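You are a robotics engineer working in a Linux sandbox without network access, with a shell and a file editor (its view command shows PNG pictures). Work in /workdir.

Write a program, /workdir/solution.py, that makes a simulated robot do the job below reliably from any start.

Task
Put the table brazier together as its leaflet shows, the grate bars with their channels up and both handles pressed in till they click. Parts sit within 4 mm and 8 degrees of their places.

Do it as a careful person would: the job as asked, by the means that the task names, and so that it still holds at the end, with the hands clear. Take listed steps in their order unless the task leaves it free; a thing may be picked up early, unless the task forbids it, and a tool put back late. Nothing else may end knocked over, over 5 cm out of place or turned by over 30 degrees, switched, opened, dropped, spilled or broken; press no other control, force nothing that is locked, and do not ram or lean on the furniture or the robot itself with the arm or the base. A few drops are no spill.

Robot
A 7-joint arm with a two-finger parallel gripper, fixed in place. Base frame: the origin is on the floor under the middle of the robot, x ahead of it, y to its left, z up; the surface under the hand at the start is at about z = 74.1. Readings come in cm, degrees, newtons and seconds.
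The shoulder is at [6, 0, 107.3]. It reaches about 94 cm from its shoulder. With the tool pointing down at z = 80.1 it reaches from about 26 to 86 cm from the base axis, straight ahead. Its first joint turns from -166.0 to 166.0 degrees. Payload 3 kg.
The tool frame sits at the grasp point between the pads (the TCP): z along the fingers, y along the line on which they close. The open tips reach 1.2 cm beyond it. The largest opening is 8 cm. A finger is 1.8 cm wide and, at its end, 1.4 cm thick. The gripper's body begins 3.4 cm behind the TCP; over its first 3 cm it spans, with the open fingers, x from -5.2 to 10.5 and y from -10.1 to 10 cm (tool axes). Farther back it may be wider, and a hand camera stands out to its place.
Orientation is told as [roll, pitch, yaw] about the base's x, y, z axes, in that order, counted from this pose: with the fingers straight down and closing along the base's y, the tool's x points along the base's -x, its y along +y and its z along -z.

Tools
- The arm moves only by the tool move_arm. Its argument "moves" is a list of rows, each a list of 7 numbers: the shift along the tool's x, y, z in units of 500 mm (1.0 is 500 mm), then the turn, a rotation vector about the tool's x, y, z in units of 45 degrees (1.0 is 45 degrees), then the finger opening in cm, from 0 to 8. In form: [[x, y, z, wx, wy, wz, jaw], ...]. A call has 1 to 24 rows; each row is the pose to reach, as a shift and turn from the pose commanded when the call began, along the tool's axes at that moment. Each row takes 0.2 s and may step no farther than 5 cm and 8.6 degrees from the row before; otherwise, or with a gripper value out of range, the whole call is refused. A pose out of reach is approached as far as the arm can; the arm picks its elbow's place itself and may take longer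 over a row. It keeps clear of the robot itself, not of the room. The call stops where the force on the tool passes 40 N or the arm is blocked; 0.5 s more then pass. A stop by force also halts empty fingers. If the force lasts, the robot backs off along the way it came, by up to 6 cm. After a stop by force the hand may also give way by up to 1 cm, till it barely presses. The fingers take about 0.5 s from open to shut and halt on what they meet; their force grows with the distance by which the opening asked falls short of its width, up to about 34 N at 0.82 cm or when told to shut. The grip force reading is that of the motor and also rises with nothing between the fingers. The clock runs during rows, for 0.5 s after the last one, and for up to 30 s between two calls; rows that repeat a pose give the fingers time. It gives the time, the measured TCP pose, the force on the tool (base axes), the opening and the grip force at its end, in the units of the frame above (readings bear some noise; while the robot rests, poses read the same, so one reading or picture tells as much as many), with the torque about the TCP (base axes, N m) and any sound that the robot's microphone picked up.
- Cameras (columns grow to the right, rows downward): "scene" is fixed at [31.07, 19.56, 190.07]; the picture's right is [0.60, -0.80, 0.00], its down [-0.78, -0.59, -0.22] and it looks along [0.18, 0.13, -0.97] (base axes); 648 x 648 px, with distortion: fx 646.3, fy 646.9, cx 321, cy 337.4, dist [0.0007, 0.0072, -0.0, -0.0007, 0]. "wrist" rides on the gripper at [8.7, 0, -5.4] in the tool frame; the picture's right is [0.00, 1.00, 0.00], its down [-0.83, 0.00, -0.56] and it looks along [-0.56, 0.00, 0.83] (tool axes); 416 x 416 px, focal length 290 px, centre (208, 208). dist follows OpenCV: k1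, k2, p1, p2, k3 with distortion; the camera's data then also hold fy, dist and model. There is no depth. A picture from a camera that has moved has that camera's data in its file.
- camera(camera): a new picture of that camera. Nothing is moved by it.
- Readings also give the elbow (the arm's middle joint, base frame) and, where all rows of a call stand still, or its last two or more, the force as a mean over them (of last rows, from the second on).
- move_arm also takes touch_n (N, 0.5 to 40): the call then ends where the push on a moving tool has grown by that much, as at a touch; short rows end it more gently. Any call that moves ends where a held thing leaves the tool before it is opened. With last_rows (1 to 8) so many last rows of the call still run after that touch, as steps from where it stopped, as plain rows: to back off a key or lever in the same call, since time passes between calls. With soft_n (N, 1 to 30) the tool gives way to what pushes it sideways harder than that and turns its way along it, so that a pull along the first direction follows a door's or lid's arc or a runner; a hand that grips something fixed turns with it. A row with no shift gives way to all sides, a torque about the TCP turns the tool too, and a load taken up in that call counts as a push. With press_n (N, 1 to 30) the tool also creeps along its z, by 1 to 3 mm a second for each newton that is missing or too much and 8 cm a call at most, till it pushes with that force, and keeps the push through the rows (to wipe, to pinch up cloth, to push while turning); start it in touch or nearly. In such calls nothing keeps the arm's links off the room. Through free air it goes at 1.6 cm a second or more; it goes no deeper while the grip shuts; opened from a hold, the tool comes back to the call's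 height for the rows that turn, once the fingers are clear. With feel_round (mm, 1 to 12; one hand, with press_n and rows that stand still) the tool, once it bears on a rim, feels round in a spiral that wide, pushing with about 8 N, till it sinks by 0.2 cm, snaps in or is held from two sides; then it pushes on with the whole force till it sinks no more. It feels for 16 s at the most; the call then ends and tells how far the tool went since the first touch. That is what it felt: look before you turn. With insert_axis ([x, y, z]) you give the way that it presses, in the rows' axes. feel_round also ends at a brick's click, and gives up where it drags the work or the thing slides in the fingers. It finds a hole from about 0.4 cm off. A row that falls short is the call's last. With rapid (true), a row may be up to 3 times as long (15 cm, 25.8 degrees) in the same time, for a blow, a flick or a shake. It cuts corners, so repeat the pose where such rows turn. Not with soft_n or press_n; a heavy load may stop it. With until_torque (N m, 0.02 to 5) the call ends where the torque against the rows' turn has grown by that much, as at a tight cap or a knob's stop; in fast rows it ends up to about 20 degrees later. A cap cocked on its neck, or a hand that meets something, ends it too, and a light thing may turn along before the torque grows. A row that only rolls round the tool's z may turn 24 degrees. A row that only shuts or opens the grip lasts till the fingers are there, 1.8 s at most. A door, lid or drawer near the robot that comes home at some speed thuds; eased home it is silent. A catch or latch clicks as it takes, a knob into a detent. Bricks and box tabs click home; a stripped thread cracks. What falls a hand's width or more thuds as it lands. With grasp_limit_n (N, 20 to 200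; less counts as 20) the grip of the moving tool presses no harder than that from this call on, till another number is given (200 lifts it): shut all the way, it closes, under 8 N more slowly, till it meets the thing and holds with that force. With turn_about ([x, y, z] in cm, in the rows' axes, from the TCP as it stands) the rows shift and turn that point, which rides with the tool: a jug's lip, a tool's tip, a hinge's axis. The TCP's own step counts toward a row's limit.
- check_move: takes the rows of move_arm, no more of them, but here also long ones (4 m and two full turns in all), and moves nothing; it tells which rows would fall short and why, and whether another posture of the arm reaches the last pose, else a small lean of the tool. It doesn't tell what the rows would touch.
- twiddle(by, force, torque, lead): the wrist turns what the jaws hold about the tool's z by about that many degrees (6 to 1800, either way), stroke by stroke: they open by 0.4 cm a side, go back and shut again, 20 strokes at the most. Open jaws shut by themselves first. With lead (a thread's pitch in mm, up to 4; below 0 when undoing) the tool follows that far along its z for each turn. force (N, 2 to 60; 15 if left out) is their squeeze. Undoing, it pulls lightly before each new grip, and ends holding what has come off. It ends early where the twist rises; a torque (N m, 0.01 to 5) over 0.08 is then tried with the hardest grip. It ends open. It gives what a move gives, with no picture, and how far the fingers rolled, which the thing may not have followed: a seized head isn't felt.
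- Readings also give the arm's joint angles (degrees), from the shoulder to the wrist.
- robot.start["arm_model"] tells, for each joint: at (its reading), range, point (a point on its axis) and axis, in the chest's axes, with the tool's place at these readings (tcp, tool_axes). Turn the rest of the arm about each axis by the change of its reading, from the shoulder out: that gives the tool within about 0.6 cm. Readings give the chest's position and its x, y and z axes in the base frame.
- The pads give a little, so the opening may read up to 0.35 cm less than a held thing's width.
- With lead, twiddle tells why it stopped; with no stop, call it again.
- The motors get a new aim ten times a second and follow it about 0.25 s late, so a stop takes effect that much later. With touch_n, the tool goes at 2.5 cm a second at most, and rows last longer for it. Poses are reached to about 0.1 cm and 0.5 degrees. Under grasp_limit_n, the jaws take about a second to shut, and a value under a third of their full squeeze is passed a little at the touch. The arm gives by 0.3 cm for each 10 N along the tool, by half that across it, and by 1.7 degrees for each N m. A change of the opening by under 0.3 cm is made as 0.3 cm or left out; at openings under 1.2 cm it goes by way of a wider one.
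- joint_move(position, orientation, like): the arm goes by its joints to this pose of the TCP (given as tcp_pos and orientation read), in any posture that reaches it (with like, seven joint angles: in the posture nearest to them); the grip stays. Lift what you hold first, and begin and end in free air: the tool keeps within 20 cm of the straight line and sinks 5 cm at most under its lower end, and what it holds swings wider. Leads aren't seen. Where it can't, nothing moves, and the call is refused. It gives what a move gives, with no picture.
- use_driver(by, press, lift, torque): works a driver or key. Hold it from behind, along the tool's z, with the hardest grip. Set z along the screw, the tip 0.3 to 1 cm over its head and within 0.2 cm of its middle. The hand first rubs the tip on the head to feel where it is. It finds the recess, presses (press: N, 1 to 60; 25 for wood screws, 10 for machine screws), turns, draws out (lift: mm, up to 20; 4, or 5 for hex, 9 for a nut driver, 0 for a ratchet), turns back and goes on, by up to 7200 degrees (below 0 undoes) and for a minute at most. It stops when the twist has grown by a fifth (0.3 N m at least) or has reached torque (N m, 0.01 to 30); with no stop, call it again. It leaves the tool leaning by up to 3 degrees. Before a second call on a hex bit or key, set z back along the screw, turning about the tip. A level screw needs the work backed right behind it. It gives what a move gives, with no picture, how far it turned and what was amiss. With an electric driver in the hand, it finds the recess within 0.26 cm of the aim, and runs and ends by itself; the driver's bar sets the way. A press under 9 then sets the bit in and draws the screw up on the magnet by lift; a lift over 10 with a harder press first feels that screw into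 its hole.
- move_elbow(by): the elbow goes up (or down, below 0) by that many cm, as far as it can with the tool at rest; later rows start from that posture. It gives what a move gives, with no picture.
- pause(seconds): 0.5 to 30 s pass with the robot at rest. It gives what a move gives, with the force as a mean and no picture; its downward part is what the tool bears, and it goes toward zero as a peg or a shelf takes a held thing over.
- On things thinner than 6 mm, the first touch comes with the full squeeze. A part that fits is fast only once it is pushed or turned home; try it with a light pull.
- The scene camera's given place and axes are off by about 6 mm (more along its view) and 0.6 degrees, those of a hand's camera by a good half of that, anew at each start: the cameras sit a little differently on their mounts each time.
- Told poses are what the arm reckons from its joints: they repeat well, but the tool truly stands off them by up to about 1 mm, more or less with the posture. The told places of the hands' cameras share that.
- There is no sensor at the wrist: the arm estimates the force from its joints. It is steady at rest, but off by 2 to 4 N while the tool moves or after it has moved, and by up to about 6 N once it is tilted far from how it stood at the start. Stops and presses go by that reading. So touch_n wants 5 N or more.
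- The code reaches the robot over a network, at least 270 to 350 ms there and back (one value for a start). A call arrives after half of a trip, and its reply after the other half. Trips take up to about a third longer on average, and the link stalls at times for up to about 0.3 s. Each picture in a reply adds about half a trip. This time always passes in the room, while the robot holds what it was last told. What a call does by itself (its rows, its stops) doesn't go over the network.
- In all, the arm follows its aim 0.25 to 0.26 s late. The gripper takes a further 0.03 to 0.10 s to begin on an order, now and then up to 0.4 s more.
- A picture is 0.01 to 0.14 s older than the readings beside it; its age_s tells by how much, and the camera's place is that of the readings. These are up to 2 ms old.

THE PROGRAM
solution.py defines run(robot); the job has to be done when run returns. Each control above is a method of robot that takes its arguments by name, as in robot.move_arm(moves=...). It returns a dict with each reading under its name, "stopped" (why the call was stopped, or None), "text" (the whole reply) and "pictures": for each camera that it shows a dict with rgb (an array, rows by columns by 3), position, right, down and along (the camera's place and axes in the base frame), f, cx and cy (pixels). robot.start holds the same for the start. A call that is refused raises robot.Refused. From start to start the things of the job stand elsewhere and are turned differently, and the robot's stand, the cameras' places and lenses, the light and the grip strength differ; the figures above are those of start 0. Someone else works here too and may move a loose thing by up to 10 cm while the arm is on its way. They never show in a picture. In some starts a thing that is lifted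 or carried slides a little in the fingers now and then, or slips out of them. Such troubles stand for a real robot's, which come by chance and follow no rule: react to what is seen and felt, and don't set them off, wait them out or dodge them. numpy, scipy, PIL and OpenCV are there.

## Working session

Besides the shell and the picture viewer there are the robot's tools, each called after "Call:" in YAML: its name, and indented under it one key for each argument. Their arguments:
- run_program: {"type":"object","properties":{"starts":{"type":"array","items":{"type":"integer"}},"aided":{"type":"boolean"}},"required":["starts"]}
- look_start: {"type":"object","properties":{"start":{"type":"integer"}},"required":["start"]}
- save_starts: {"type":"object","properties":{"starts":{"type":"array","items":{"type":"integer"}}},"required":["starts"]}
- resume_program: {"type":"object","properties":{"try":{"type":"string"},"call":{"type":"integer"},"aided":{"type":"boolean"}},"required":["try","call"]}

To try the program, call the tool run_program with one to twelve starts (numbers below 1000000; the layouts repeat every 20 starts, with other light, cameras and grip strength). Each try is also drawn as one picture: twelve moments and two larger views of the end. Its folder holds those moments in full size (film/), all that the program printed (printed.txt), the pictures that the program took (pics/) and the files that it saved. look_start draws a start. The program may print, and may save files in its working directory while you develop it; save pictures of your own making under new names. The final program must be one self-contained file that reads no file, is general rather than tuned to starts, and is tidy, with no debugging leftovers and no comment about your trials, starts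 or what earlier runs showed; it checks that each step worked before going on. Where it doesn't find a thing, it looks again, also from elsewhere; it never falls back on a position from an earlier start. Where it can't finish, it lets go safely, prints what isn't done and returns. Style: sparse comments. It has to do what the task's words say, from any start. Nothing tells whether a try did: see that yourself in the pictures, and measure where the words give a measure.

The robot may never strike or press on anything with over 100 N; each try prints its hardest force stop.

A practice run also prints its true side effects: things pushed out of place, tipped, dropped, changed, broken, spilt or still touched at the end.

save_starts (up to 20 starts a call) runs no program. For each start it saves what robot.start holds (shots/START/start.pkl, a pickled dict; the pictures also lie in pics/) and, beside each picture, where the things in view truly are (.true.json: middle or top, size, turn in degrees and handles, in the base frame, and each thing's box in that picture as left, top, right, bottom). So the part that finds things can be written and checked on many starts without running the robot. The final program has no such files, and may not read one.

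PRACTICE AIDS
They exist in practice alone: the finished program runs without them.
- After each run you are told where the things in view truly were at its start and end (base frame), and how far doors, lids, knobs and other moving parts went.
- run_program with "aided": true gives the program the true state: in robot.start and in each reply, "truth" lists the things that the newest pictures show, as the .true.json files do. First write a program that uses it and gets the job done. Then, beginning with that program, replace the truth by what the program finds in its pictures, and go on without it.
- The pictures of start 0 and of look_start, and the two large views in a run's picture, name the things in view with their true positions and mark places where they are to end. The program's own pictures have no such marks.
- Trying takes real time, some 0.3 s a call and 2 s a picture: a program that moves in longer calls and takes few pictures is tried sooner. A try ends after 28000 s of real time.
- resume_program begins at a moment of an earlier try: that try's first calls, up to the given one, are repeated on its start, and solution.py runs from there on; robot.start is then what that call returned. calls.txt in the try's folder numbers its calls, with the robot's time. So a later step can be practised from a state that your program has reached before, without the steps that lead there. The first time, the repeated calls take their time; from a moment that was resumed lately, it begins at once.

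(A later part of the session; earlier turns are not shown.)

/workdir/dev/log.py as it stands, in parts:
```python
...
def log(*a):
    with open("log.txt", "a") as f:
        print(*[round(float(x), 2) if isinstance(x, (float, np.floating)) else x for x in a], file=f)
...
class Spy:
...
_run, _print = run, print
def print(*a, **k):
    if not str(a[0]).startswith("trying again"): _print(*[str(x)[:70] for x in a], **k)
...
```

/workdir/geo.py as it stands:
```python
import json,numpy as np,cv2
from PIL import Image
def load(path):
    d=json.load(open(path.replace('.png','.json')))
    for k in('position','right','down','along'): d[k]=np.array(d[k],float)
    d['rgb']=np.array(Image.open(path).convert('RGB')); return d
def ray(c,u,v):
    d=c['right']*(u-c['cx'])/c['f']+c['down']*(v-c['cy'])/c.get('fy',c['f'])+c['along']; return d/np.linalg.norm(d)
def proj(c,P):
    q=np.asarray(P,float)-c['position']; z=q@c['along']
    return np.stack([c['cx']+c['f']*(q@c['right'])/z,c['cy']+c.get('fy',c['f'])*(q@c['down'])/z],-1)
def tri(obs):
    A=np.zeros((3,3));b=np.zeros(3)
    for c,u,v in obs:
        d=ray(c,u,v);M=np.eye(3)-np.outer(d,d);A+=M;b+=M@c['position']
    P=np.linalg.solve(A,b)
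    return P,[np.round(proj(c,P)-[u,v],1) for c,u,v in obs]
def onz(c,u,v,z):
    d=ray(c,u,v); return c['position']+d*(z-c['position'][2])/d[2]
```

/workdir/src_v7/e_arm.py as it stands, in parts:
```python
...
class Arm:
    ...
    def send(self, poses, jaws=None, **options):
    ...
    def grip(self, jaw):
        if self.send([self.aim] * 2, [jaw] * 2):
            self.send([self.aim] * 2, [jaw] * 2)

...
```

```bash
cd /workdir && sed -n 140,540p src/f_plan.py
```

```text
    steps = [(BRICK, [level([BAYS[i], MIDDLE, FLOOR], 90) for i in (0, 3, 1, 2)]),
             (POT, [level([0, DRAIN, BOARD], 90)]),
             (GUTTER, [shift(0, DRAIN, BRACKET)]),
             (COMB, [shift(0, y, SLOT_FLOOR) for y in SLOTS]),
             (BAR, [level([x, BAR_MIDDLE, GRATE], 90) for x in range(12, -13, -3)]),
             (HANDLE, [level([x, MIDDLE, SOCKET_FLOOR], 90) for x in (-SOCKET, SOCKET)])]
    return [Place(f"{kind.name} {i + 1}" if len(poses) > 1 else kind.name, kind, T)
            for kind, poses in steps for i, T in enumerate(poses)]


PLACES = places()


def twins(kind, T):
    """The poses in which a part looks the same."""
    if kind is BRICK and T[2, 2] < -0.2:
        T = T @ shift(z=1.87) @ turn(x=180)
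    return [T @ turn(z=a) for a in range(0, 360, 15 if kind is POT else 180)]


def along_pads(tool):
    """The most upward way in which open fingers slide off a part."""
    return unit(np.cross(np.cross(tool[:3, 1], UP), tool[:3, 1]))


def tipped(kind, T, angle):
    """A pose turned about the part's length (the pot: across it), with its lowest point as low as before."""
    R = shift(*kind.middle) @ (turn(y=angle) if kind is POT else turn(x=angle)) @ shift(*-kind.middle)
    corners = carry(R, kind.shape.corners)
    return T @ shift(0, -(corners[:, 1].min() + corners[:, 1].max()) / 2, -corners[:, 2].min()) @ R


def finger_points(opening):
    one = FINGER_SKIN + [0, opening / 2, 0]
    return np.vstack([one, one * [1, -1, 1]])


class Bench:
    """What is known to stand on the bench."""

    def __init__(self, pan, leaflets):
        self.frame, self.leaflets = pan, leaflets
        self.pan, self.parts, self.stands, self.homes = Part(PAN, pan), [], [], []
        self.failed, self.pulls, self.may_drag = [], {kind: [] for kind in KIT}, True
        self.set_back = 0.0  # how far the pan has been pushed back for the moment

    def others(self, part):
        return [p for p in [self.pan] + self.parts if p is not part]

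    def lacks(self, kind):
        return sum(p.kind is kind for p in self.parts) < KIT[kind]

    def occupant(self, place):
        return next((p for p in self.parts if p.place is place), None)

    def assign(self, part):
        """Gives a part the place that it sits in, if there is one."""
        part.place = None
        for place in (p for p in PLACES if p.kind is part.kind and not self.occupant(p)):
            ideal = Part(part.kind, self.pan.pose @ place.pose)
            turns = [untwist(inv(ideal.pose) @ T)[3:] for T in twins(part.kind, part.pose)]
            angle = tilt_of(part.pose) if part.kind is POT else np.linalg.norm(turns, axis=1).min()
            if np.linalg.norm(part.centre - ideal.centre) < 0.33 and angle < 5:
                part.place, part.pose, part.stray = place, ideal.pose, False
        return part.place

    def misses(self, part):
        spots = np.reshape([T[:3, 3] for T in self.failed], (-1, 3))
        return (part.kind.shape.gap(carry(inv(part.pose), spots)) < 1.8).sum()

    def candidates(self, place, strays):
        """The loose parts for a place: one that lies in its way, or else those not missed too often."""
        loose = [p for p in self.parts if p.kind is place.kind and not p.place]
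        goal = Part(place.kind, self.pan.pose @ place.pose)
        blocking = [p for p in loose if p.centre[2] > goal.centre[2] - 0.5 and (
            abs(carry(inv(goal.pose), p.points)[:, :2]) < place.kind.half).all(1).any()]
        fresh = [p for p in loose if self.misses(p) < 2]
        loose = blocking or [p for p in fresh if p.stray == strays] or fresh or loose
        return sorted(loose, key=lambda p: np.linalg.norm(p.centre - SHOULDER))

    def move_pan(self, pose):
        change = pose @ inv(self.pan.pose)
        for part in [self.pan] + [p for p in self.parts if p.place or p.centre[2] > self.frame[2, 3] + FLOOR]:
            part.pose = change @ part.pose

    def screens(self, part):
        """The things that may hide a part."""
        near = [p for p in self.others(part) + self.stands if part is None
                or np.linalg.norm((p.pose - part.pose)[:2, 3]) < p.kind.half[0] + part.kind.half[0] + 8]
        return [(p.kind.shape, p.pose) for p in near if p.kind.shape and not (p in self.stands and p.is_at(part))]

    def keep_stands(self, old):
        """Keeps the empty ones of the earlier stands, unless their tray has moved."""
        moved = {new.kind for new in self.stands if not any(map(new.is_at, old))}
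        self.stands += [s for s in old if s.kind not in moved and not any(map(s.is_at, self.stands))]

    def before_leaflets(self, points):
        x, y, z = carry(inv(self.frame), points).T
        return 0.94 * (np.interp(x, *self.leaflets) - y) + 0.34 * z

    def may_be_part(self, lines):
        """Which lines are over the bench, and not in its plane or that of the trays."""
        x, y, z = carry(inv(self.frame), lines).T
        flat = (z.max(0) < 0.25) | (abs(z - TRAY).max(0) < 0.2)
        return ((abs(x) < 65) & (y > -36) & (z > -0.3) & (z < 20) & (self.before_leaflets(lines) > 0.8)).all(0) & ~flat

    def can_lie(self, part):
        """Whether a part in this pose neither floats nor runs through something."""
        points, base = part.points, self.frame[2, 3]
        spine = carry(part.pose, part.kind.middle + np.linspace(-0.9, 0.9, 30)[:, None] * [part.kind.half[0], 0, 0])
        cuts = PAN.shape.gap(carry(inv(self.pan.pose), spine)).min() < 0 or any(
            (abs(carry(inv(p.pose), spine) - p.kind.middle) < (*p.kind.half, min(1, p.kind.height / 2))).all(1).any()
            for p in self.parts if p is not part)
        printed = carry(inv(self.frame), spine)[:, 1].mean() > 14 or self.before_leaflets(spine).min() < 0
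        return not (cuts or printed) and points[:, 2].min() > base - 0.5 and self.distances(points, part).min() < 0.8

    def ground(self, part):
        """The level of the trays, or of the bench if the part lies on that."""
        low = part.points[:, 2].min() if part else np.inf
        return self.frame[2, 3] + TRAY * (low > self.frame[2, 3] + TRAY / 2)

    def distances(self, points, part=None):
        """From each point to the nearest thing but the part."""
        gaps = np.minimum(points[:, 2] - self.ground(part) + 0.3, self.before_leaflets(points))
        centre, low = points.mean(0), points[:, 2].min()
        for other in self.others(part) + self.stands:
            if (np.linalg.norm(other.pose[:2, 3] - centre[:2]) > other.kind.half[0] + (40 if other is self.pan else 18)
                    or other.pose[2, 3] + other.kind.height + 4 < low):
                continue
            local = carry(inv(other.pose), points)
            for middle, half in other.kind.blocks:
                out = abs(local - middle) - half
                worst = out.max(1)
                near = worst < gaps
                gaps[near] = np.minimum(gaps[near], np.minimum(worst[near], 0)
                                        + np.linalg.norm(np.maximum(out[near], 0), axis=1))
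        return gaps

    def room(self, tool, opening, part=None):
        """The clearance of the fingers, and that of the rest of the hand and wrist."""
        flange = tool[:3, 3] - 20.7 * tool[:3, 2]
        side = unit(np.cross(tool[:3, 2], flange - SHOULDER))
        wrist = flange + 8.8 * np.cross(tool[:3, 2], side)
        balls = [tool[:3, 3] - d * tool[:3, 2] for d in (13, 17, 21)] + [wrist + d * side for d in (-6, 0, 6)]
        cores = list(itertools.product((-0.2, 0.2), (-opening / 2 - 0.72, opening / 2 + 0.72), (0, 0.5)))
        fingers = np.vstack([cores, finger_points(opening)])
        gaps = self.distances(np.vstack([carry(tool, np.vstack([fingers, BODY_SKIN])), balls]), part)
        gaps[:len(cores)] -= 0.7
        gaps[-6:] -= [5.5] * 3 + [6.5] * 3
        return gaps[:len(fingers)].min(), gaps[len(fingers):].min()

    def effort(self, move, part, limit):
        """How awkward a move is; infinite if it can't be made within the limit."""
        far, twisted = max(stretch(move.tool), stretch(move.back(2))), abs(wrist_turn(move.tool))
        cost = move.cost + tilt_of(move.tool @ DOWN) / 10 + max(0, far - 67.5) ** 2 / 3 + max(0, twisted - 70) / 30
        cost += 4 * sum(np.linalg.norm((T - move.tool)[:3, 3]) < 1.2 for T in self.failed)
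        if far > REACH or twisted > 156 or cost >= limit:
            return np.inf
        fingers = body = np.inf
        for lift in (0, 1, 2.5, 4.5, 7):
            pose = above(move.back(min(lift, 2.5)), max(0, lift - 2.5))
            fingers, body = np.minimum((fingers, body), self.room(pose, move.opening, part))
            lack = move.margin - fingers
            tight = 10 * max(0, lack) + 20 * max(0, lack - 0.3) + 4 * max(0, 0.9 - body)
            if fingers < -0.4 or body < 0.3 or cost + tight >= limit:
                return np.inf
        return cost + tight

    def picks(self, part, grip):
        """Moves that take a part with this grip. Pads that come askew turn the part square."""
        pinch, full, ground = grip.pinch, max(HANDLING[part.kind].play, part.stray), self.ground(part)
        most = 8 if pinch.round else {POT: 8, BAR: 22, COMB: 40}.get(part.kind, 30)
        strain = 40 if part.kind is COMB and part.mounted else 12
        margin = -0.1 if part.kind is BAR and part.mounted else 0.3 if part.mounted else 0.5
        for T in twins(part.kind, part.pose):
            F = T @ pinch.frame
            plumb = -np.degrees(np.arctan2(F[2, 1], F[2, 2]))
            for roll in [0] * int(abs(plumb) > 6) + list(plumb + np.arange(-60, 61, 4)):
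                if abs(roll) > most:
                    continue
                tool = F @ turn(x=roll) @ grip.hand
                if stretch(tool) > REACH or tool[2, 2] > -0.4:
                    continue
                askew = abs(np.sin(np.radians(roll))) * (abs(roll) > 3 and not pinch.round)
                for play in {full, min(HANDLING[part.kind].play, 0.4)}:
                    opening = pinch.width * np.sqrt(1 - askew ** 2) + askew * pinch.depth + play
                    fingers = carry(tool, finger_points(opening))
                    lift = max(0, ground + 0.1 - fingers[:, 2].min())
                    if pinch.inside and not (part.stray and part.kind.shape.gap(carry(inv(T), fingers)).min() > 0.1):
                        continue
                    if grip.bite - lift - askew * pinch.width / 2 > 0.45 * pinch.depth:
                        cost = strain * askew + 5 * lift + full - play
                        yield Move(cost, T, above(tool, lift), opening, along_pads(tool), margin)

    def puts(self, part, goal, hold, pinch):
        """Moves that set a part, held so, into its place, or so little over it that it drops in."""
        kind, offsets = part.kind, [(0, 0, 0)]
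        if kind is BAR:
            beside = [(inv(goal) @ p.pose)[1, 3] for p in self.others(part) if p.kind is BAR and p.place]
            away = -sum(np.sign(y) for y in beside if abs(y) < 4)
            offsets = [(y * away, y * abs(away) + z, 0) for y in (0.5, 0.62) for z in (0, 0.4, 0.8, 1.1)]
        elif kind is COMB:
            offsets = [(0, 0, 0), (0, 0.3, 0), (0, 0.6, 0)]
        elif kind is BRICK:
            offsets = [(0, z + abs(roll) / 26, roll) for z in (0, 0.15, 0.3) for roll in (0, 4, -4, 8, -8)]
        for y, z, roll in offsets:
            for T in twins(kind, goal @ shift(0, y, z) @ turn(x=roll)):
                tool = T @ inv(hold)
                way = along_pads(tool) if kind is HANDLE else UP
                yield Move(z + 6 * max(0, z - 1) + abs(roll) / 8, T, tool, pinch.width + 0.1, way)

    def easiest(self, moves, part, limit=np.inf):
        best = np.inf, None
        for move in sorted(moves, key=lambda m: m.cost + abs(wrist_turn(m.tool)) / 100):
            cost = self.effort(move, part, min(limit, best[0]))
            if cost < best[0]:
                best = cost, move
        return best

    def plan(self, part, goal, limit=np.inf):
        """The grip with which a part is best taken, and put at the goal or else laid down more upright."""
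        limit, best = self.best_grip(part, lambda hold, pinch: self.puts(part, goal, hold, pinch), True, limit)
        if part.stray and limit > 12:
            rests = self.rests(part, goal)
            limit, other = self.best_grip(part, lambda *held: self.lays(rests, *held), False, limit)
            best = other or best
        return limit, best

    def best_grip(self, part, endings, direct, limit):
        handling, best = HANDLING[part.kind], None
        bearable = 25 if part.stray else 1 if part.kind is COMB else 8
        pinches = [p for p in handling.pinches if not direct or abs(p.tilt).sum() <= (90 if p.round else 0)]
        for pitch, pinch, higher, (rank, spot) in itertools.product(
                PITCHES, pinches, handling.heights, enumerate(handling.spots)):
            cost = 0.6 * rank + 5 * higher + (0 if direct else 8)
            if cost + abs(pitch) / 10 < limit:
                grip = Grip(pinch, spot, pitch, higher)
                taking = self.easiest(self.picks(part, grip), part, limit - cost)[0]
                cost, grip.awkward, grip.direct = cost + taking, taking > bearable, direct
                if cost < limit:
                    cost += self.easiest(endings(grip.hold, pinch), part, limit - cost)[0]
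                if cost < limit:
                    limit, best = cost, grip
        return limit, best

    def rests(self, part, goal):
        """Poses in which a part can be laid down for a new grip, each with what it leaves to do."""
        kind, pan = part.kind, self.pan.pose
        spots = [T @ turn(z=yaw) for T in self.homes for yaw in (0, 90)]
        if kind is BAR:
            spots = [s.pose for s in self.stands if s.kind is STANDS[BAR]]
            spots += [pan @ place.pose for place in PLACES if place.kind is BAR]
        elif kind is GUTTER:
            spots += [pan @ level([x, MIDDLE, RIM], 90) for x in (-10.5, -8.4, 8.4, 10.5)]
        spots = [(3 * max(0, 3.5 - gap), T) for T in spots if (gap := self.gap_beside(part, T)) > 0.8]
        if kind in LIES_FLAT:
            lies = [(cost, tipped(kind, T, side * LIES_FLAT[kind])) for cost, T in spots for side in (1, -1)]
            lies += [(0, tipped(COMB, pan @ ledge, 90)) for ledge in LEDGES if kind is COMB]
            rests = [(cost + self.outlook(part, T, goal) / 2, T) for cost, T in lies]
        else:
            most = 60 if kind is BRICK else 130
            rests = [(cost + abs(angle) / 8 + 10 * (abs(angle) > RIGHTS_ITSELF[kind]), tipped(kind, T, angle))
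                     for cost, T in spots for angle in range(-most, most + 1, 10)]
        return [(cost, S) for cost, T in rests for S in ([T] if kind is POT else twins(kind, T))]

    def outlook(self, part, T, goal):
        """How awkward it would be to bring a part from this pose straight to the goal."""
        before, part.pose = part.pose, T
        cost = self.best_grip(part, lambda hold, pinch: self.puts(part, goal, hold, pinch), True, 40)[0]
        part.pose = before
        return cost

    def gap_beside(self, part, T):
        spine = carry(T, part.kind.middle + np.linspace(-1, 1, 30)[:, None] * [part.kind.half[0], 0, 0])
        others = [p.points for p in self.parts if p is not part and (p.kind is part.kind or not p.place)]
        return min((np.linalg.norm(spine[:, None] - p, axis=2).min() for p in others), default=9) - part.kind.half[1]

    def lays(self, rests, hold, pinch):
        """Moves that let a part, held so, go at one of these rests or a little over it."""
        opening = pinch.width + 0.6
        for cost, T in rests:
            tool = T @ inv(hold)
            if tool[2, 2] < -0.34:
                yield from (Move(cost + 2 * z, above(T, z), above(tool, z), opening, along_pads(tool))
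                            for z in (0.1, 0.5, 1.0))

    def sweeping(self, part, tools, opening, way):
        """The easiest move to one of these tool poses from which the hand can go on this way."""
        limit, best = 9, None
        for tool in sorted(tools, key=lambda T: tilt_of(T @ DOWN) + abs(wrist_turn(T)) / 8):
            moves = [Move(0, None, shift(*t * way) @ tool, opening, margin=0.5) for t in (0, 0.5, 1)]
            cost = max(self.effort(move, part, limit) for move in moves)
            if cost < limit:
                limit, best = cost, moves[0]
        return best

    def pushing(self, part, way):
        """The move that sets the fingertips behind a part, to push it this way."""
        along, points, tools = unit(way), part.points, []
        if part.kind is not POT and 0.3 < abs(along @ part.pose[:3, 0]) < 0.8:
            return None
        opening = 4.0 if np.ptp(points @ np.cross(along, UP)) > 8 else 1.2
        spot = [*part.centre[:2], points[:, 2].min() + min(0.45, np.ptp(points[:, 2]) / 3)]
        for flip, pitch in itertools.product((0, 180), (0, 12, -12, 24, -24, 36, -36)):
            tool = level(spot, np.degrees(np.arctan2(way[1], way[0])) + flip) @ on_tips(pitch)
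            tips = carry(tool, finger_points(opening))
            gap = (points @ along).min() - (tips[tips[:, 2] < points[:, 2].max() + 1] @ along).max()
            tools.append(shift(*(gap - 0.4) * along) @ tool)
        return self.sweeping(part, tools, opening, way)

    def dragging(self, part, way):
        """The move that sets the shut fingers on top of a flat part, to take it along this way."""
        heights = part.points[:, 2]
        if np.ptp(heights) > {BRICK: 3, COMB: 1.5}.get(part.kind, 0):
            return None
        tools = [level([*part.centre[:2], heights.max() + 0.1], yaw) @ on_tips(pitch)
                 for yaw in range(0, 360, 15) for pitch in (0, 12, -12, 24, -24, 36)]
        return self.sweeping(part, tools, 0.5, way)

    def homing(self, part, goal):
        """How to slide a brick that lies on the edge of its bay into it: the move to it, and the way."""
        way = (goal[:3, 3] - part.centre) * [1, 1, 0]
        if part.kind is not BRICK or np.linalg.norm(way) > 1.6 or abs(part.pose[:3, 0] @ goal[:3, 0]) < 0.985:
            return None
        move = self.misses(part) < 2 and self.dragging(part, way)
        return move and (move, way + 0.5 * unit(way))

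    def clearing(self, part, goal, limit, means):
        """How to slide a part to where it is easier to take: the move to it, and the way."""
        start, points, best = part.pose, part.points, None
        gaps = np.minimum(0.3, self.distances(points, part)) - 0.1 - 0.3 * part.stray
        for length, angle in itertools.product((6, 9, 3, 4.5, 1.5), range(0, 360, 45)):
            way = length * turn(z=yaw_of(start) + angle)[:3, 0]
            x, y, _ = carry(inv(self.frame), part.centre + way)
            if length / 3 >= limit or abs(x) > 42 or y < -22:
                continue
            if all((self.distances(points + t * way, part) > gaps).all() for t in np.linspace(0.1, 1, 10)):
                move = means(part, way)
                part.pose = shift(*way) @ start
                cost = length / 3 + self.plan(part, goal, limit - length / 3)[0] if move else np.inf
                part.pose = start
                if cost < limit:
                    limit, best = cost, (move, way)
        return best

    def tray_pull(self, kind):
        """How to draw a tray nearer, that of the combs clear of the pan: the move onto it, and the way."""
        stands = [s for s in self.stands if s.kind is STANDS[kind] and (kind is COMB or any(map(s.is_at, self.parts)))]
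        if not stands:
            return None
        stand = max(stands, key=lambda s: np.linalg.norm(s.pose[:3, 3] - SHOULDER))
        foot = np.r_[stand.pose[:2, 3], self.frame[2, 3] + TRAY + 0.1]
        along, across = stand.pose[:3, :2].T[::1 if kind is HANDLE else -1] * [1, 1, 0]
        along = along * np.sign(along @ (SHOULDER - foot))
        outward = across * np.sign(across @ (foot - self.pan.centre))
        length = carry(inv(self.pan.pose), foot)[1] + 20.4 if kind is COMB else 4.2
        for spot in TRAY_HOLDS[kind]:
            tools = [level(foot + spot @ np.array([along, outward, UP]), yaw_of(stand.pose) + yaw) @ on_tips(pitch)
                     for yaw in range(-90, 270, 180 if kind is BAR else 15) for pitch in (0, 12, -12, 24, -24, 36)]
            if 0.5 < length < 8 and (move := self.sweeping(None, tools, 3.2 if kind is BAR else 0.5, 0 * along)):
                return move, length * along
        return None

    def pan_push(self, distance):
        """How to slide the pan backward or forward from its inside: the move there, and the fingers' way."""
        pan, side = self.pan.pose, np.sign(distance)
        comb = self.occupant([place for place in PLACES if place.kind is COMB][int(side < 0)])
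        way = (distance + 0.8 * side) * pan[:3, 1]
        tools = [pan @ level([0, MIDDLE + side * (3.95 if comb else 5.3), RIM - 1.1], yaw) @ on_tips(pitch)
                 for yaw in (90, -90) for pitch in PITCHES]
        ends = [shift(*way) @ T for T in tools]
        move = self.sweeping(None, [T for T, end in zip(tools, ends) if stretch(end) < REACH - 1
                                    and self.before_leaflets(carry(end, BODY_SKIN)).min() > 0.8], 4.0, 0 * way)
        return move and (move, way)

    def in_front(self, part):
        """Whether a part has fallen between the pan and the front of the combs' tray."""
        x, y, z = carry(inv(self.pan.pose), part.centre)
        return part.stray and abs(x) < 20 and -21 < y + self.set_back < -5 and z < FLOOR

    def way_out(self, part, move):
        """How far a part has to be drawn from under something before it is lifted."""
        def clearance(way, heights):
            return self.distances(np.vstack([part.points + way + height * UP for height in heights]), part).min()

        if clearance(0, (3.5, 5, 6.5)) < -0.2:
            for length, angle in itertools.product((1.5, 3, 4.5), (0, 180, 90, 270)):
                way = length * turn(z=yaw_of(part.pose) + angle)[:3, 0]
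                hand = self.room(shift(*way + 0.5 * UP) @ move.tool, move.opening, part)
                if min(clearance(way, (0.5, 2, 3.5, 5, 6.5)), *hand) > 0.2:
                    return way
        return np.zeros(3)
```

```bash
cd /workdir && python3 - <<'E'
import glob,re,numpy as np,collections
np.set_printoptions(precision=2,suppress=True,linewidth=200)
R=collections.defaultdict(list)
for f in sorted(glob.glob('runs/0[2-4]*/log.txt')):
    t=open(f).read()
    if 'pressed' not in t: continue
    ls=[l for l in t.split('\n') if l.startswith('TRUTH')]
    if not ls: continue
    it=[(n,np.array(v.split(),float)) for n,v in re.findall(r'(\w+)\[(.*?)\]',ls[0])]
    pan=[v for n,v in it if n=='pan']
    if not pan: continue
    for n,v in it:
        v=v-pan[0]*[1,1,0]
        if n=='bar': R[n].append((v[0]-3*round(v[0]/3),v[1]-1.29,v[2],f[5:17],round(v[0]/3)))
        if n=='comb': R[n].append((v[0],v[1]-(8.18 if v[1]>0 else -3.62),v[2],f[5:17],0))
        if n=='gutter': R[n].append((v[0],v[1]+7.92,v[2],f[5:17],0))
        if n=='firebrick': R[n].append((v[0]-min((-9.3,-3.1,3.1,9.3),key=lambda b:abs(b-v[0])),v[1]-2.28,v[2],f[5:17],0))
for n,v in R.items():
    a=np.array([x[:3] for x in v]);d=np.hypot(a[:,0],a[:,1])
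    print(n,len(a),'median',np.median(a,0),'sd',a.std(0),'pct',np.percentile(d,[50,90,99]),[(v[i][3],v[i][4],round(float(a[i,0]),2),round(float(a[i,1]),2)) for i in np.argsort(-d)[:6]])
E
grep -rn "1\.29\|1\.3\b" t*.py dev/*.py geo.py | head -5; python3 -c "
import json;j=json.load(open('/workdir/shots/0/pics/000_scene.true.json'));print([k for k in j]);print({k:v for k,v in j.items() if k!='things'});print(j['things'][1])"
```

```text
bar 503 median [-0.08 -0.05 11.28] sd [0.06 0.07 0.06] pct [0.11 0.17 0.24] [('026_start34/', 0, -0.6, 0.16), ('029_start36/', 2, -0.08, 0.29), ('048_start121', -4, -0.14, 0.22), ('029_start36/', -4, -0.15, 0.21), ('023_start63/', -4, -0.15, -0.19), ('038_start81/', -4, -0.1, -0.22)]
comb 113 median [-0.09  0.    9.85] sd [0.05 0.05 0.05] pct [0.1  0.15 0.18] [('036_start93/', 0, -0.17, -0.08), ('037_start97/', 0, -0.18, 0.02), ('032_start19/', 0, -0.15, -0.1), ('048_start116', 0, -0.17, 0.01), ('047_start110', 0, -0.13, -0.11), ('048_start117', 0, -0.15, -0.08)]
gutter 57 median [ 0.01 -0.03  8.72] sd [0.06 0.05 0.05] pct [0.07 0.13 0.16] [('038_start81/', 0, 0.14, 0.11), ('047_start108', 0, 0.15, -0.03), ('022_start40/', 0, -0.12, -0.09), ('047_start112', 0, 0.09, -0.11), ('048_start118', 0, -0.01, -0.14), ('037_start89/', 0, 0.13, -0.02)]
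firebrick 170 median [-0.04 -0.04  6.92] sd [0.07 0.06 0.05] pct [0.1  0.14 0.17] [('037_start97/', 0, -0.16, -0.11), ('048_start118', 0, -0.14, -0.12), ('036_start80/', 0, -0.15, -0.08), ('023_start66/', 0, -0.08, -0.15), ('047_start108', 0, 0.15, -0.07), ('036_start88/', 0, 0.15, -0.06)]
t12.py:13:rail=Shape(both_ends([box((5.4,6.6),(s*1.3,s*2.1),(-1.2,.6)) for s in(1,-1)]),step=.15)
t17.py:13:for spread in(2,1.3,1,1,.8,.8):
t19.py:13:    T=max([fit(HANDLE,rec(n)['pose']@rolled(a,GRIP),vs,[.3,.1,.1,2,2,.5],(),(2,1.3)) for a in range(-8,9,2)],key=lambda T:support(HANDLE,T,vs))
t19.py:16:for spread in(3,2,1.3,1,1,.8):
t21.py:21:    for spread in(2,1.3,1,.8):
['time_s', 'things']
{'time_s': 0.0}
{'name': 'grate bar', 'centre': [20.6, 48.5, 76.9], 'size': [1.7, 19.0, 1.5], 'yaw': 54.0, 'tilt': 0, 'foot_top_z': [76.2, 77.7], 'box': [95, 414, 205, 456]}
```

```bash
cd /workdir && ls -la --time-style=+%H:%M v pics 2>/dev/null | awk '{print $5,$6,$7}' | tr '\n' ';' ; grep -l -i "homog\|leaf\|Perspective" t*.py e*.py dev/*.py geo.py; grep -n "BAR_MIDDLE" src_v1/b_parts.py; for r in 005 008 010 015 017; do grep -h "BAR_MIDDLE.* = " runs/$r*/solution.py | head -1; done
```

```text
  ;  ;4096 21:38 .;4096 09:48 ..;  ;  ;  ;4096 21:43 .;4096 09:48 ..;863368 09:35 a.png;599369 08:27 b.png;3589506 21:43 m0.png;3669658 21:43 m12.png;1237101 21:43 m18.png;3799269 21:43 m6.png;t11.py
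t15.py
t25.py
t26.py
t27.py
t28.py
t4.py
t42.py
t46.py
t47.py
t52.py
dev/lib.py
dev/log.py
12:NOTCH, GRATE, BAR_MIDDLE, GRIP = 2.35, 10.55, 1.29, 7.6
NOTCH, BAR_MIDDLE, GRIP = 2.35, 1.29, 7.58
NOTCH, BAR_MIDDLE, GRIP = 2.35, 1.29, 7.58
NOTCH, GRATE, BAR_MIDDLE, GRIP = 2.35, 10.55, 1.29, 7.6
NOTCH, GRATE, BAR_MIDDLE, GRIP = 2.42, 10.55, 1.29, 7.6
```

```bash
cd /workdir && cat t4.py; echo ------; cat t11.py; echo -----; cat t15.py
```

```text
exec(open('dev/dimfit.py').read())
for k in 'bh floor bot rim sh sb rh kt kf kb cft cff cbf'.split(): D[k]+=.27
D['pan_z']-=.27
D.update(pitch=6.2,bwi=2.4,bwo=2.6,ro=2.3,ri=2.07,at=.12,aw=.85,ah=1.5,ash=.7,ais=.75,aib=.12,cbf=8.7,fc=2.1,fd=2.85,fb=1.6,bot=5.6,bh=1.9,cwi=.35,rim=9.9,so=.52,sr=.72)
fixed=['si','sc','cup_w','bb','mp','mw','cth','rim','at','ro','ri']
free=[k for k in D if k not in fixed]
for sp in(2,1.5,1.2,1,1,.8,.8,.7,.7):
    if sp in(4,2,1.2): setup()
    step(free+(['ro','ri'] if sp<1 else []),sp)
setup()
print(' '.join(f'{k}={float(v):.2f}' for k,v in D.items() if '_' not in k or k.endswith('_z')))
json.dump(D,open('dev/D2.json','w'))
draw([(20,(100,60,260)),(21,(130,130,160)),(30,(120,140,130)),(23,(270,250,146))],'v/a.png',600)
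im=cv2.imread('runs/003_start2/pics/007_wrist.png')[::-1,::-1].copy()
src=(np.float32([[450,621],[988,610],[969,948],[470,963]]))*416/1300-.5
H=cv2.getPerspectiveTransform(src,np.float32([[0,0],[31.4,0],[31.4,21.5],[0,21.5]])*25+25)
w=cv2.warpPerspective(im,H,(835,600),flags=cv2.INTER_CUBIC);w=(255*(w/255.)**.7).astype(np.uint8);w2=w.copy()
for v in(10.75,-8.25,-7.95,9.6,-5.05,2.27+5,2.27-5): cv2.line(w2,(0,int(25+(10.75-v)*25)),(835,int(25+(10.75-v)*25)),(0,255,0))
for u in range(-12,13,3): cv2.line(w2,(int(25+(15.7+u)*25),0),(int(25+(15.7+u)*25),40),(0,255,0))
cv2.imwrite('v/a.png',np.hstack([cv2.imread('v/a.png'),np.vstack([w,w2])]))
------
exec(open('dev/lib.py').read())
import multiprocessing as mp
cal=pickle.load(open('dev/cal.pkl','rb'))
def log(*a): pass
stock=pickle.load(open('dev/stock.pkl','rb'))
K={k.name:k for k in KIT}
def one(d):
    st,V,err,tr=load(d);T,e=cal[d];err.update(e);out=[]
    b=Bench(T,find_leaflets(V['over'],T))
    b.parts=[Part(K[n],P) for n,P in stock[d]];b.stands=[Part(STANDS[p.kind],p.pose) for p in b.parts if p.kind in STANDS]
    t0=time.time()
    for pl in places():
        loose=[p for p in b.parts if p.kind is pl.kind and not p.place]
        if not loose: out.append('missing '+pl.name);continue
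        part=min(loose,key=lambda p:np.linalg.norm(p.pose[:2,3]-SHOULDER[:2]));note=''
        c,g=b.plan(part,T@pl.pose)
        if g is None or g.awkward:
            if part.mounted:
                r=len(b.pulls[part.kind])<1+(part.kind is BAR) and b.tray_pull(part);note='pull(%.0f)'%c+'-none'*(not r)
                if r:
                    b.pulls[part.kind].append(r)
                    for p in b.parts+b.stands:
                        if p.kind in(part.kind,STANDS[part.kind]) and not p.place: p.pose=shift(*r[1])@p.pose
            else:
                r=b.clearing(part,T@pl.pose,c,b.pushing);note='push(%.0f)'%c
                if not r: r=b.clearing(part,T@pl.pose,c,b.dragging);note='drag(%.0f)'%c+'-none'*(not r)
                if r: part.pose=shift(*r[1])@part.pose
            c,g=b.plan(part,T@pl.pose)
        name=pl.name.replace('grate ','').replace('fire','').replace('grease ','')
        if g is None: out.append(name+' NONE '+note)
        else:
            c1,m=b.easiest(b.picks(part,g),part);c2,m2=b.easiest(b.puts(part,T@pl.pose,g.hold,g.pinch),part)
            o=untwist(inv(T@pl.pose)@m2.pose@turn(z=180*((inv(T@pl.pose)@m2.pose)[0,0]<0)))
            if c>7.5 or note or sys.argv[1:]: out.append('%s %s %.1f=%.1f+%.1f sp%.0f z%.2f p%.0f r%.0f'%(name,note,c,c1,c2,*untwist(g.hand@DOWN)[[0,2,4]],np.degrees(np.arcsin(m.tool[2,1])))+(' off %s room %s\n'%(o[[1,2,3]],np.array(b.room(m2.tool,m2.opening,part))) if sys.argv[1:] else ''))
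        part.pose=T@pl.pose;part.place=pl
    return '%s (%.0fs): '%(d.split('start')[1],time.time()-t0)+'; '.join(out)
with mp.Pool(2) as P:
    for r in P.map(one,[d for d in sorted(cal) if not sys.argv[1:] or d.split('start')[1] in sys.argv[1:]]): print(r)
-----
import cv2,numpy as np
acc=[]
for n in('005','007'):
    im=cv2.imread(f'runs/003_start2/pics/{n}_wrist.png');big=cv2.resize(im,None,fx=4,fy=4,interpolation=cv2.INTER_CUBIC)
    g=cv2.GaussianBlur(big[...,0].astype(np.float32),(0,0),2);bg=cv2.morphologyEx(g,cv2.MORPH_CLOSE,np.ones((1,901)))
    m=(g<0.62*bg).astype(np.uint8);m=cv2.morphologyEx(m,cv2.MORPH_OPEN,np.ones((7,7)));m=cv2.morphologyEx(m,cv2.MORPH_CLOSE,np.ones((9,25)))
    cs=[c for c in cv2.findContours(m,cv2.RETR_LIST,cv2.CHAIN_APPROX_NONE)[0] if 2e5<cv2.contourArea(cv2.convexHull(c))<4e5]
    c=max(cs,key=cv2.contourArea)[:,0].astype(float)
    q=np.array([c[np.argmax(c@d)] for d in([-1,-1],[1,-1],[1,1],[-1,1])])
    L=[]
    for a,b in zip(q,np.roll(q,-1,0)):
        t=(b-a)/np.linalg.norm(b-a);nn=np.array([t[1],-t[0]]);p=c[abs((c-a)@nn)<7];l=cv2.fitLine(p.astype(np.float32),cv2.DIST_HUBER,0,.01,.01)[:,0];L.append(np.cross([l[2],l[3],1],[l[2]+l[0]*100,l[3]+l[1]*100,1]))
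    q=np.array([np.cross(L[i-1],L[i]) for i in range(4)]);q=q[:,:2]/q[:,2:]
    k=40;dst=(np.array([[15.7,10.75],[-15.7,10.75],[-15.7,-10.75],[15.7,-10.75]])+[17,12])*k
    acc.append(cv2.warpPerspective(big,cv2.getPerspectiveTransform(q.astype('f'),dst.astype('f')),(34*k,24*k)).astype(float))
im=np.mean(acc,0);im=(255*(im/im.max())**.7).astype(np.uint8)
for y in(10.79,8.18,-3.62,-8.21,-7.92+1.2,-7.92-1.2):
    j=int((12-y)*k)
    for x in range(0,1360,60): cv2.line(im,(x,j),(x+14,j),(0,255,0))
    cv2.putText(im,'%.2f'%y,(0,j-3),0,.45,(0,0,255))
for x in range(-12,13,3): cv2.line(im,((x+17)*k,400),((x+17)*k,500),(0,255,0))
cv2.imwrite('v/a.png',im)
```

```bash
cd /workdir && python3 t15.py
```

```text
(no output)
```

View /workdir/v/a.png

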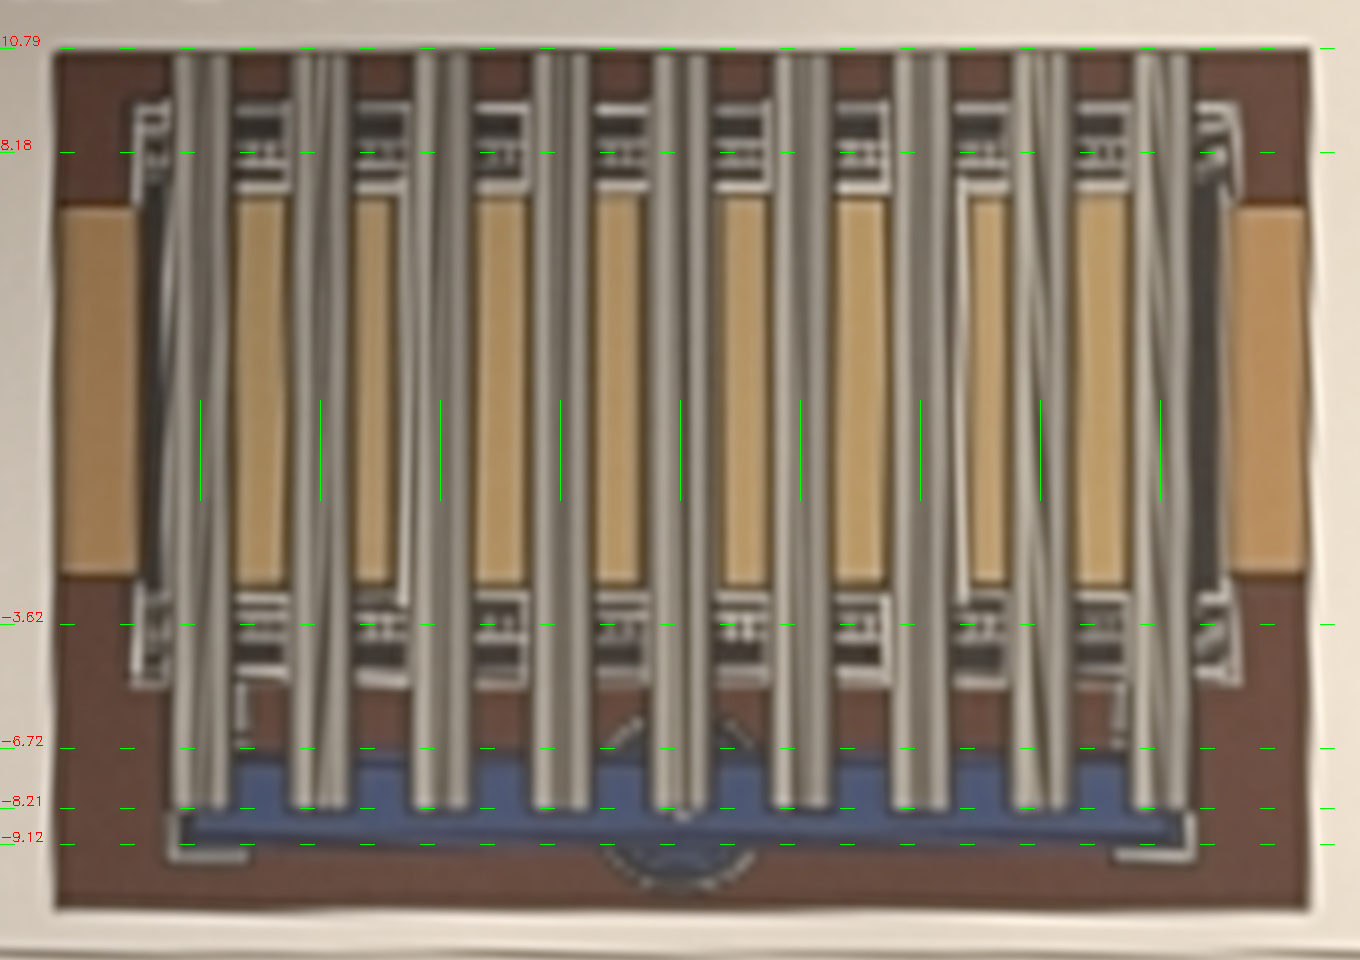

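```bash
cd /workdir && cat build.py && cat > dev/rel.py <<'E'

def run(robot):
    arm=Arm(Spy(robot));arm.jaw=0.0;home=arm.aim
    def rel(tag,jaws,**o):
        s=arm.send([arm.aim]*len(jaws),jaws,**o);_print(tag,bool(s),arm.opening,end='; ')
        if s: arm.grip(4.65)
        arm.send([home],[4.65]);arm.grip(0)
    for i in range(3):
        rel('a',[4.65]*2)
        arm.grip(4.0);rel('b',[4.65]*2)
        rel('c',[2,3.5,4.0,4.3,4.65,4.65])
        rel('d',[4.75]*2)
        arm.grip(4.3);rel('e',[4.65]*2)
        _print()
E
python3 build.py dev dev/rel.py
```

```text
import glob,sys,re
# build.py dev|final [extra files...]
mode=sys.argv[1]
text=''.join(open(f).read() for f in sorted(glob.glob('/workdir/src/*.py')))
if mode=='final': text=''.join(l for l in text.splitlines(True) if not l.rstrip().endswith('#dev'))
else:
    text+=open('/workdir/dev/log.py').read()
    for f in sys.argv[2:]:
        if ':' in f:
            import pickle,base64
            d,n=f.split(':');fh=open(glob.glob('/workdir/runs/'+d)[0]+'/states.pkl','rb');S=[]
            while True:
                try: S.append(pickle.load(fh))
                except EOFError: break
            st=[s for s in S if s['n']<=int(n)][-1];print('resume at call',st['n'],'placed',sum(p[2] is not None for p in st['parts']))
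            st.setdefault('homes',[p[:2] for p in S[0]['parts']])
            text+='RESUME=%r\n'%base64.b64encode(pickle.dumps(st))
        else: text+=open(f).read()
compile(text,'s','exec')
open('/workdir/solution.py','w').write(text);print(len(text.splitlines()),'lines')
2311 lines
```

Call:
resume_program:
  try: "048_start118"
  call: 68

```text
start 118: the program ran to its end; ended at 220 s after 52 calls; force stops 1, the hardest at 40 N; side effects: bz brick is still touched; picture: runs/049_start118/film.png
truly, at the start (base frame, cm): brazier pan middle [69.1, 14.4, 78.8], turned -97.0 degrees; grate bar middle [49.7, 47.3, 76.7], turned -2.0 degrees; grate bar middle [53.1, 47.2, 76.7], turned -2.0 degrees; grate bar middle [56.5, 47.1, 76.7], turned -2.0 degrees; grate bar middle [59.9, 47.0, 76.7], turned -2.0 degrees; grate bar middle [63.3, 46.9, 76.7], turned -2.0 degrees; grate bar middle [66.7, 46.8, 76.7], turned -2.0 degrees; grate bar middle [70.1, 46.7, 76.7], turned -2.0 degrees; grate bar middle [73.5, 46.6, 76.7], turned -2.0 degrees; grate bar middle [76.9, 46.5, 76.7], turned -2.0 degrees; grate comb middle [49.8, 19.7, 76.5], turned -97.0 degrees; grate comb middle [53.6, 19.3, 76.5], turned -97.0 degrees; grease gutter middle [45.5, 20.3, 75.6], turned -97.0 degrees; small firebrick middle [46.2, -13.5, 75.7], turned -116.0 degrees; small firebrick middle [55.4, -17.4, 75.7], turned -4.0 degrees; small firebrick middle [62.3, -24.0, 75.7], turned 169.0 degrees
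truly, at the end (base frame, cm): brazier pan middle [69.2, 14.4, 78.8], turned -97.0 degrees; grate bar middle [49.7, 47.3, 76.7], turned -2.0 degrees; grate bar middle [53.1, 47.2, 76.7], turned -2.0 degrees; grate bar middle [56.5, 47.1, 76.7], turned -2.0 degrees; grate bar middle [59.9, 47.0, 76.7], turned -2.0 degrees; grate bar middle [63.3, 46.9, 76.7], turned -2.0 degrees; grate bar middle [66.7, 46.8, 76.7], turned -2.0 degrees; grate bar middle [70.1, 46.7, 76.7], turned -2.0 degrees; grate bar middle [73.5, 46.6, 76.7], turned -2.0 degrees; grate bar middle [76.9, 46.5, 76.7], turned -2.0 degrees; grate comb middle [49.8, 19.7, 76.5], turned -97.0 degrees; grate comb middle [53.6, 19.3, 76.5], turned -97.0 degrees; grease gutter middle [45.5, 20.3, 75.6], turned -97.0 degrees; small firebrick middle [46.2, -13.5, 75.7], turned -116.0 degrees; small firebrick middle [72.5, 23.3, 80.7], turned -97.0 degrees; small firebrick middle [70.3, 5.0, 80.7], turned 83.0 degrees
a True 5.07; b False 4.65; c False 4.68; d False 4.78; e False 4.68; 
a False 4.68; b False 4.65; c False 4.65; d False 4.78; e False 4.68; 
a False 4.68; b False 4.68; c False 4.65; d False 4.78; e False 4.68;
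```

```bash
cd /workdir && cat > dev/rel.py <<'E'

def run(robot):
    arm=Arm(Spy(robot));arm.jaw=0.0;home=arm.aim
    for j in (4.0,4.65):
        s=arm.send([arm.aim]*2,[j]*2);_print(j,bool(s),arm.opening,arm.reading['grip_force'],end='; ')
E
python3 build.py dev dev/rel.py
```

```text
2302 lines
```

Call:
resume_program:
  try: "048_start118"
  call: 68

```text
start 118: the program ran to its end; ended at 147 s after 2 calls; force stops 0; side effects: none; picture: runs/050_start118/film.png
truly, at the start (base frame, cm): brazier pan middle [69.1, 14.4, 78.8], turned -97.0 degrees; grate bar middle [49.7, 47.3, 76.7], turned -2.0 degrees; grate bar middle [53.1, 47.2, 76.7], turned -2.0 degrees; grate bar middle [56.5, 47.1, 76.7], turned -2.0 degrees; grate bar middle [59.9, 47.0, 76.7], turned -2.0 degrees; grate bar middle [63.3, 46.9, 76.7], turned -2.0 degrees; grate bar middle [66.7, 46.8, 76.7], turned -2.0 degrees; grate bar middle [70.1, 46.7, 76.7], turned -2.0 degrees; grate bar middle [73.5, 46.6, 76.7], turned -2.0 degrees; grate bar middle [76.9, 46.5, 76.7], turned -2.0 degrees; grate comb middle [49.8, 19.7, 76.5], turned -97.0 degrees; grate comb middle [53.6, 19.3, 76.5], turned -97.0 degrees; grease gutter middle [45.5, 20.3, 75.6], turned -97.0 degrees; small firebrick middle [46.2, -13.5, 75.7], turned -116.0 degrees; small firebrick middle [55.4, -17.4, 75.7], turned -4.0 degrees; small firebrick middle [62.3, -24.0, 75.7], turned 169.0 degrees
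truly, at the end (base frame, cm): brazier pan middle [69.1, 14.4, 78.8], turned -97.0 degrees; grate bar middle [49.7, 47.3, 76.7], turned -2.0 degrees; grate bar middle [53.1, 47.2, 76.7], turned -2.0 degrees; grate bar middle [56.5, 47.1, 76.7], turned -2.0 degrees; grate bar middle [59.9, 47.0, 76.7], turned -2.0 degrees; grate bar middle [63.3, 46.9, 76.7], turned -2.0 degrees; grate bar middle [66.7, 46.8, 76.7], turned -2.0 degrees; grate bar middle [70.1, 46.7, 76.7], turned -2.0 degrees; grate bar middle [73.5, 46.6, 76.7], turned -2.0 degrees; grate bar middle [76.9, 46.5, 76.7], turned -2.0 degrees; grate comb middle [49.8, 19.7, 76.5], turned -97.0 degrees; grate comb middle [53.6, 19.3, 76.5], turned -97.0 degrees; grease gutter middle [45.5, 20.3, 75.6], turned -97.0 degrees; small firebrick middle [46.2, -13.5, 75.7], turned -116.0 degrees; small firebrick middle [72.5, 23.3, 80.7], turned -97.0 degrees; small firebrick middle [70.3, 4.9, 80.7], turned 83.0 degrees
4.0 False 4.37 25.1; 4.65 False 4.68 0.1;
```

Call:
resume_program:
  try: "048_start122"
  call: 47

```text
start 122: the program ran to its end; ended at 112 s after 2 calls; force stops 1, the hardest at 40 N; side effects: bz pan is still touched; picture: runs/051_start122/film.png
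truly, at the start (base frame, cm): brazier pan middle [66.3, 18.7, 78.9], turned -83.0 degrees; grate bar middle [40.8, 49.0, 76.8], turned 1.0 degrees; grate bar middle [44.2, 49.1, 76.8], turned 1.0 degrees; grate bar middle [47.6, 49.1, 76.8], turned 1.0 degrees; grate bar middle [51.0, 49.2, 76.8], turned 1.0 degrees; grate bar middle [54.4, 49.3, 76.8], turned 1.0 degrees; grate bar middle [57.8, 49.4, 76.8], turned 1.0 degrees; grate bar middle [61.2, 49.4, 76.8], turned 1.0 degrees; grate bar middle [64.6, 49.5, 76.8], turned 1.0 degrees; grate bar middle [68.0, 49.6, 76.8], turned 1.0 degrees; grate comb middle [46.9, 15.9, 76.5], turned -86.0 degrees; grate comb middle [50.6, 16.2, 76.5], turned -86.0 degrees; grease gutter middle [42.5, 15.6, 75.7], turned -86.0 degrees; small firebrick middle [51.0, -15.4, 75.8], turned 6.0 degrees; small firebrick middle [58.5, -14.6, 75.8], turned 6.0 degrees; small firebrick middle [66.1, -13.9, 75.8], turned 6.0 degrees
truly, at the end (base frame, cm): brazier pan middle [66.3, 18.8, 78.9], turned -83.0 degrees; grate bar middle [40.8, 49.0, 76.8], turned 1.0 degrees; grate bar middle [44.2, 49.1, 76.8], turned 1.0 degrees; grate bar middle [47.6, 49.1, 76.8], turned 1.0 degrees; grate bar middle [51.0, 49.2, 76.8], turned 1.0 degrees; grate bar middle [54.4, 49.3, 76.8], turned 1.0 degrees; grate bar middle [57.8, 49.4, 76.8], turned 1.0 degrees; grate bar middle [61.2, 49.4, 76.8], turned 1.0 degrees; grate bar middle [64.6, 49.5, 76.8], turned 1.0 degrees; grate bar middle [68.0, 49.6, 76.8], turned 1.0 degrees; grate comb middle [46.9, 15.9, 76.5], turned -86.0 degrees; grate comb middle [50.6, 16.2, 76.5], turned -86.0 degrees; grease gutter middle [42.5, 15.6, 75.7], turned -86.0 degrees; small firebrick middle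 [67.4, 28.2, 80.8], turned -83.0 degrees; small firebrick middle [58.5, -14.6, 75.8], turned 6.0 degrees; small firebrick middle [66.1, -13.9, 75.8], turned 6.0 degrees
4.0 False 4.38 23.8; 4.65 True 4.75 0.0;
```

Call:
resume_program:
  try: "047_start111"
  call: 69

```text
start 111: the program ran to its end; ended at 150 s after 2 calls; force stops 0; side effects: none; picture: runs/052_start111/film.png
truly, at the start (base frame, cm): brazier pan middle [67.3, 12.9, 78.6], turned -90.0 degrees; grate bar middle [44.4, 42.2, 76.5], turned 10.0 degrees; grate bar middle [47.7, 42.8, 76.5], turned 10.0 degrees; grate bar middle [51.1, 43.4, 76.5], turned 10.0 degrees; grate bar middle [54.4, 44.0, 76.5], turned 10.0 degrees; grate bar middle [57.8, 44.7, 76.5], turned 10.0 degrees; grate bar middle [61.1, 45.3, 76.5], turned 10.0 degrees; grate bar middle [64.4, 45.9, 76.5], turned 10.0 degrees; grate bar middle [67.8, 46.5, 76.5], turned 10.0 degrees; grate bar middle [71.1, 47.1, 76.5], turned 10.0 degrees; grate comb middle [46.0, 12.0, 76.2], turned -88.0 degrees; grate comb middle [49.8, 12.2, 76.2], turned -88.0 degrees; grease gutter middle [41.6, 11.8, 75.4], turned -88.0 degrees; small firebrick middle [47.7, -17.8, 75.5], turned -76.0 degrees; small firebrick middle [63.6, -18.6, 75.5], turned 28.0 degrees; small firebrick middle [46.6, -28.1, 75.3], turned -82.0 degrees
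truly, at the end (base frame, cm): brazier pan middle [67.3, 12.9, 78.6], turned -90.0 degrees; grate bar middle [44.4, 42.2, 76.5], turned 10.0 degrees; grate bar middle [47.7, 42.8, 76.5], turned 10.0 degrees; grate bar middle [51.1, 43.4, 76.5], turned 10.0 degrees; grate bar middle [54.4, 44.0, 76.5], turned 10.0 degrees; grate bar middle [57.8, 44.7, 76.5], turned 10.0 degrees; grate bar middle [61.1, 45.3, 76.5], turned 10.0 degrees; grate bar middle [64.4, 45.9, 76.5], turned 10.0 degrees; grate bar middle [67.8, 46.5, 76.5], turned 10.0 degrees; grate bar middle [71.1, 47.1, 76.5], turned 10.0 degrees; grate comb middle [46.0, 12.0, 76.2], turned -88.0 degrees; grate comb middle [49.8, 12.2, 76.2], turned -88.0 degrees; grease gutter middle [41.6, 11.8, 75.4], turned -88.0 degrees; small firebrick middle [69.5, 22.1, 80.5], turned -90.0 degrees; small firebrick middle [69.4, 3.6, 80.5], turned -90.0 degrees; small firebrick middle [46.6, -28.1, 75.3], turned -82.0 degrees
4.0 False 4.38 23.7; 4.65 False 4.69 0.1;
```

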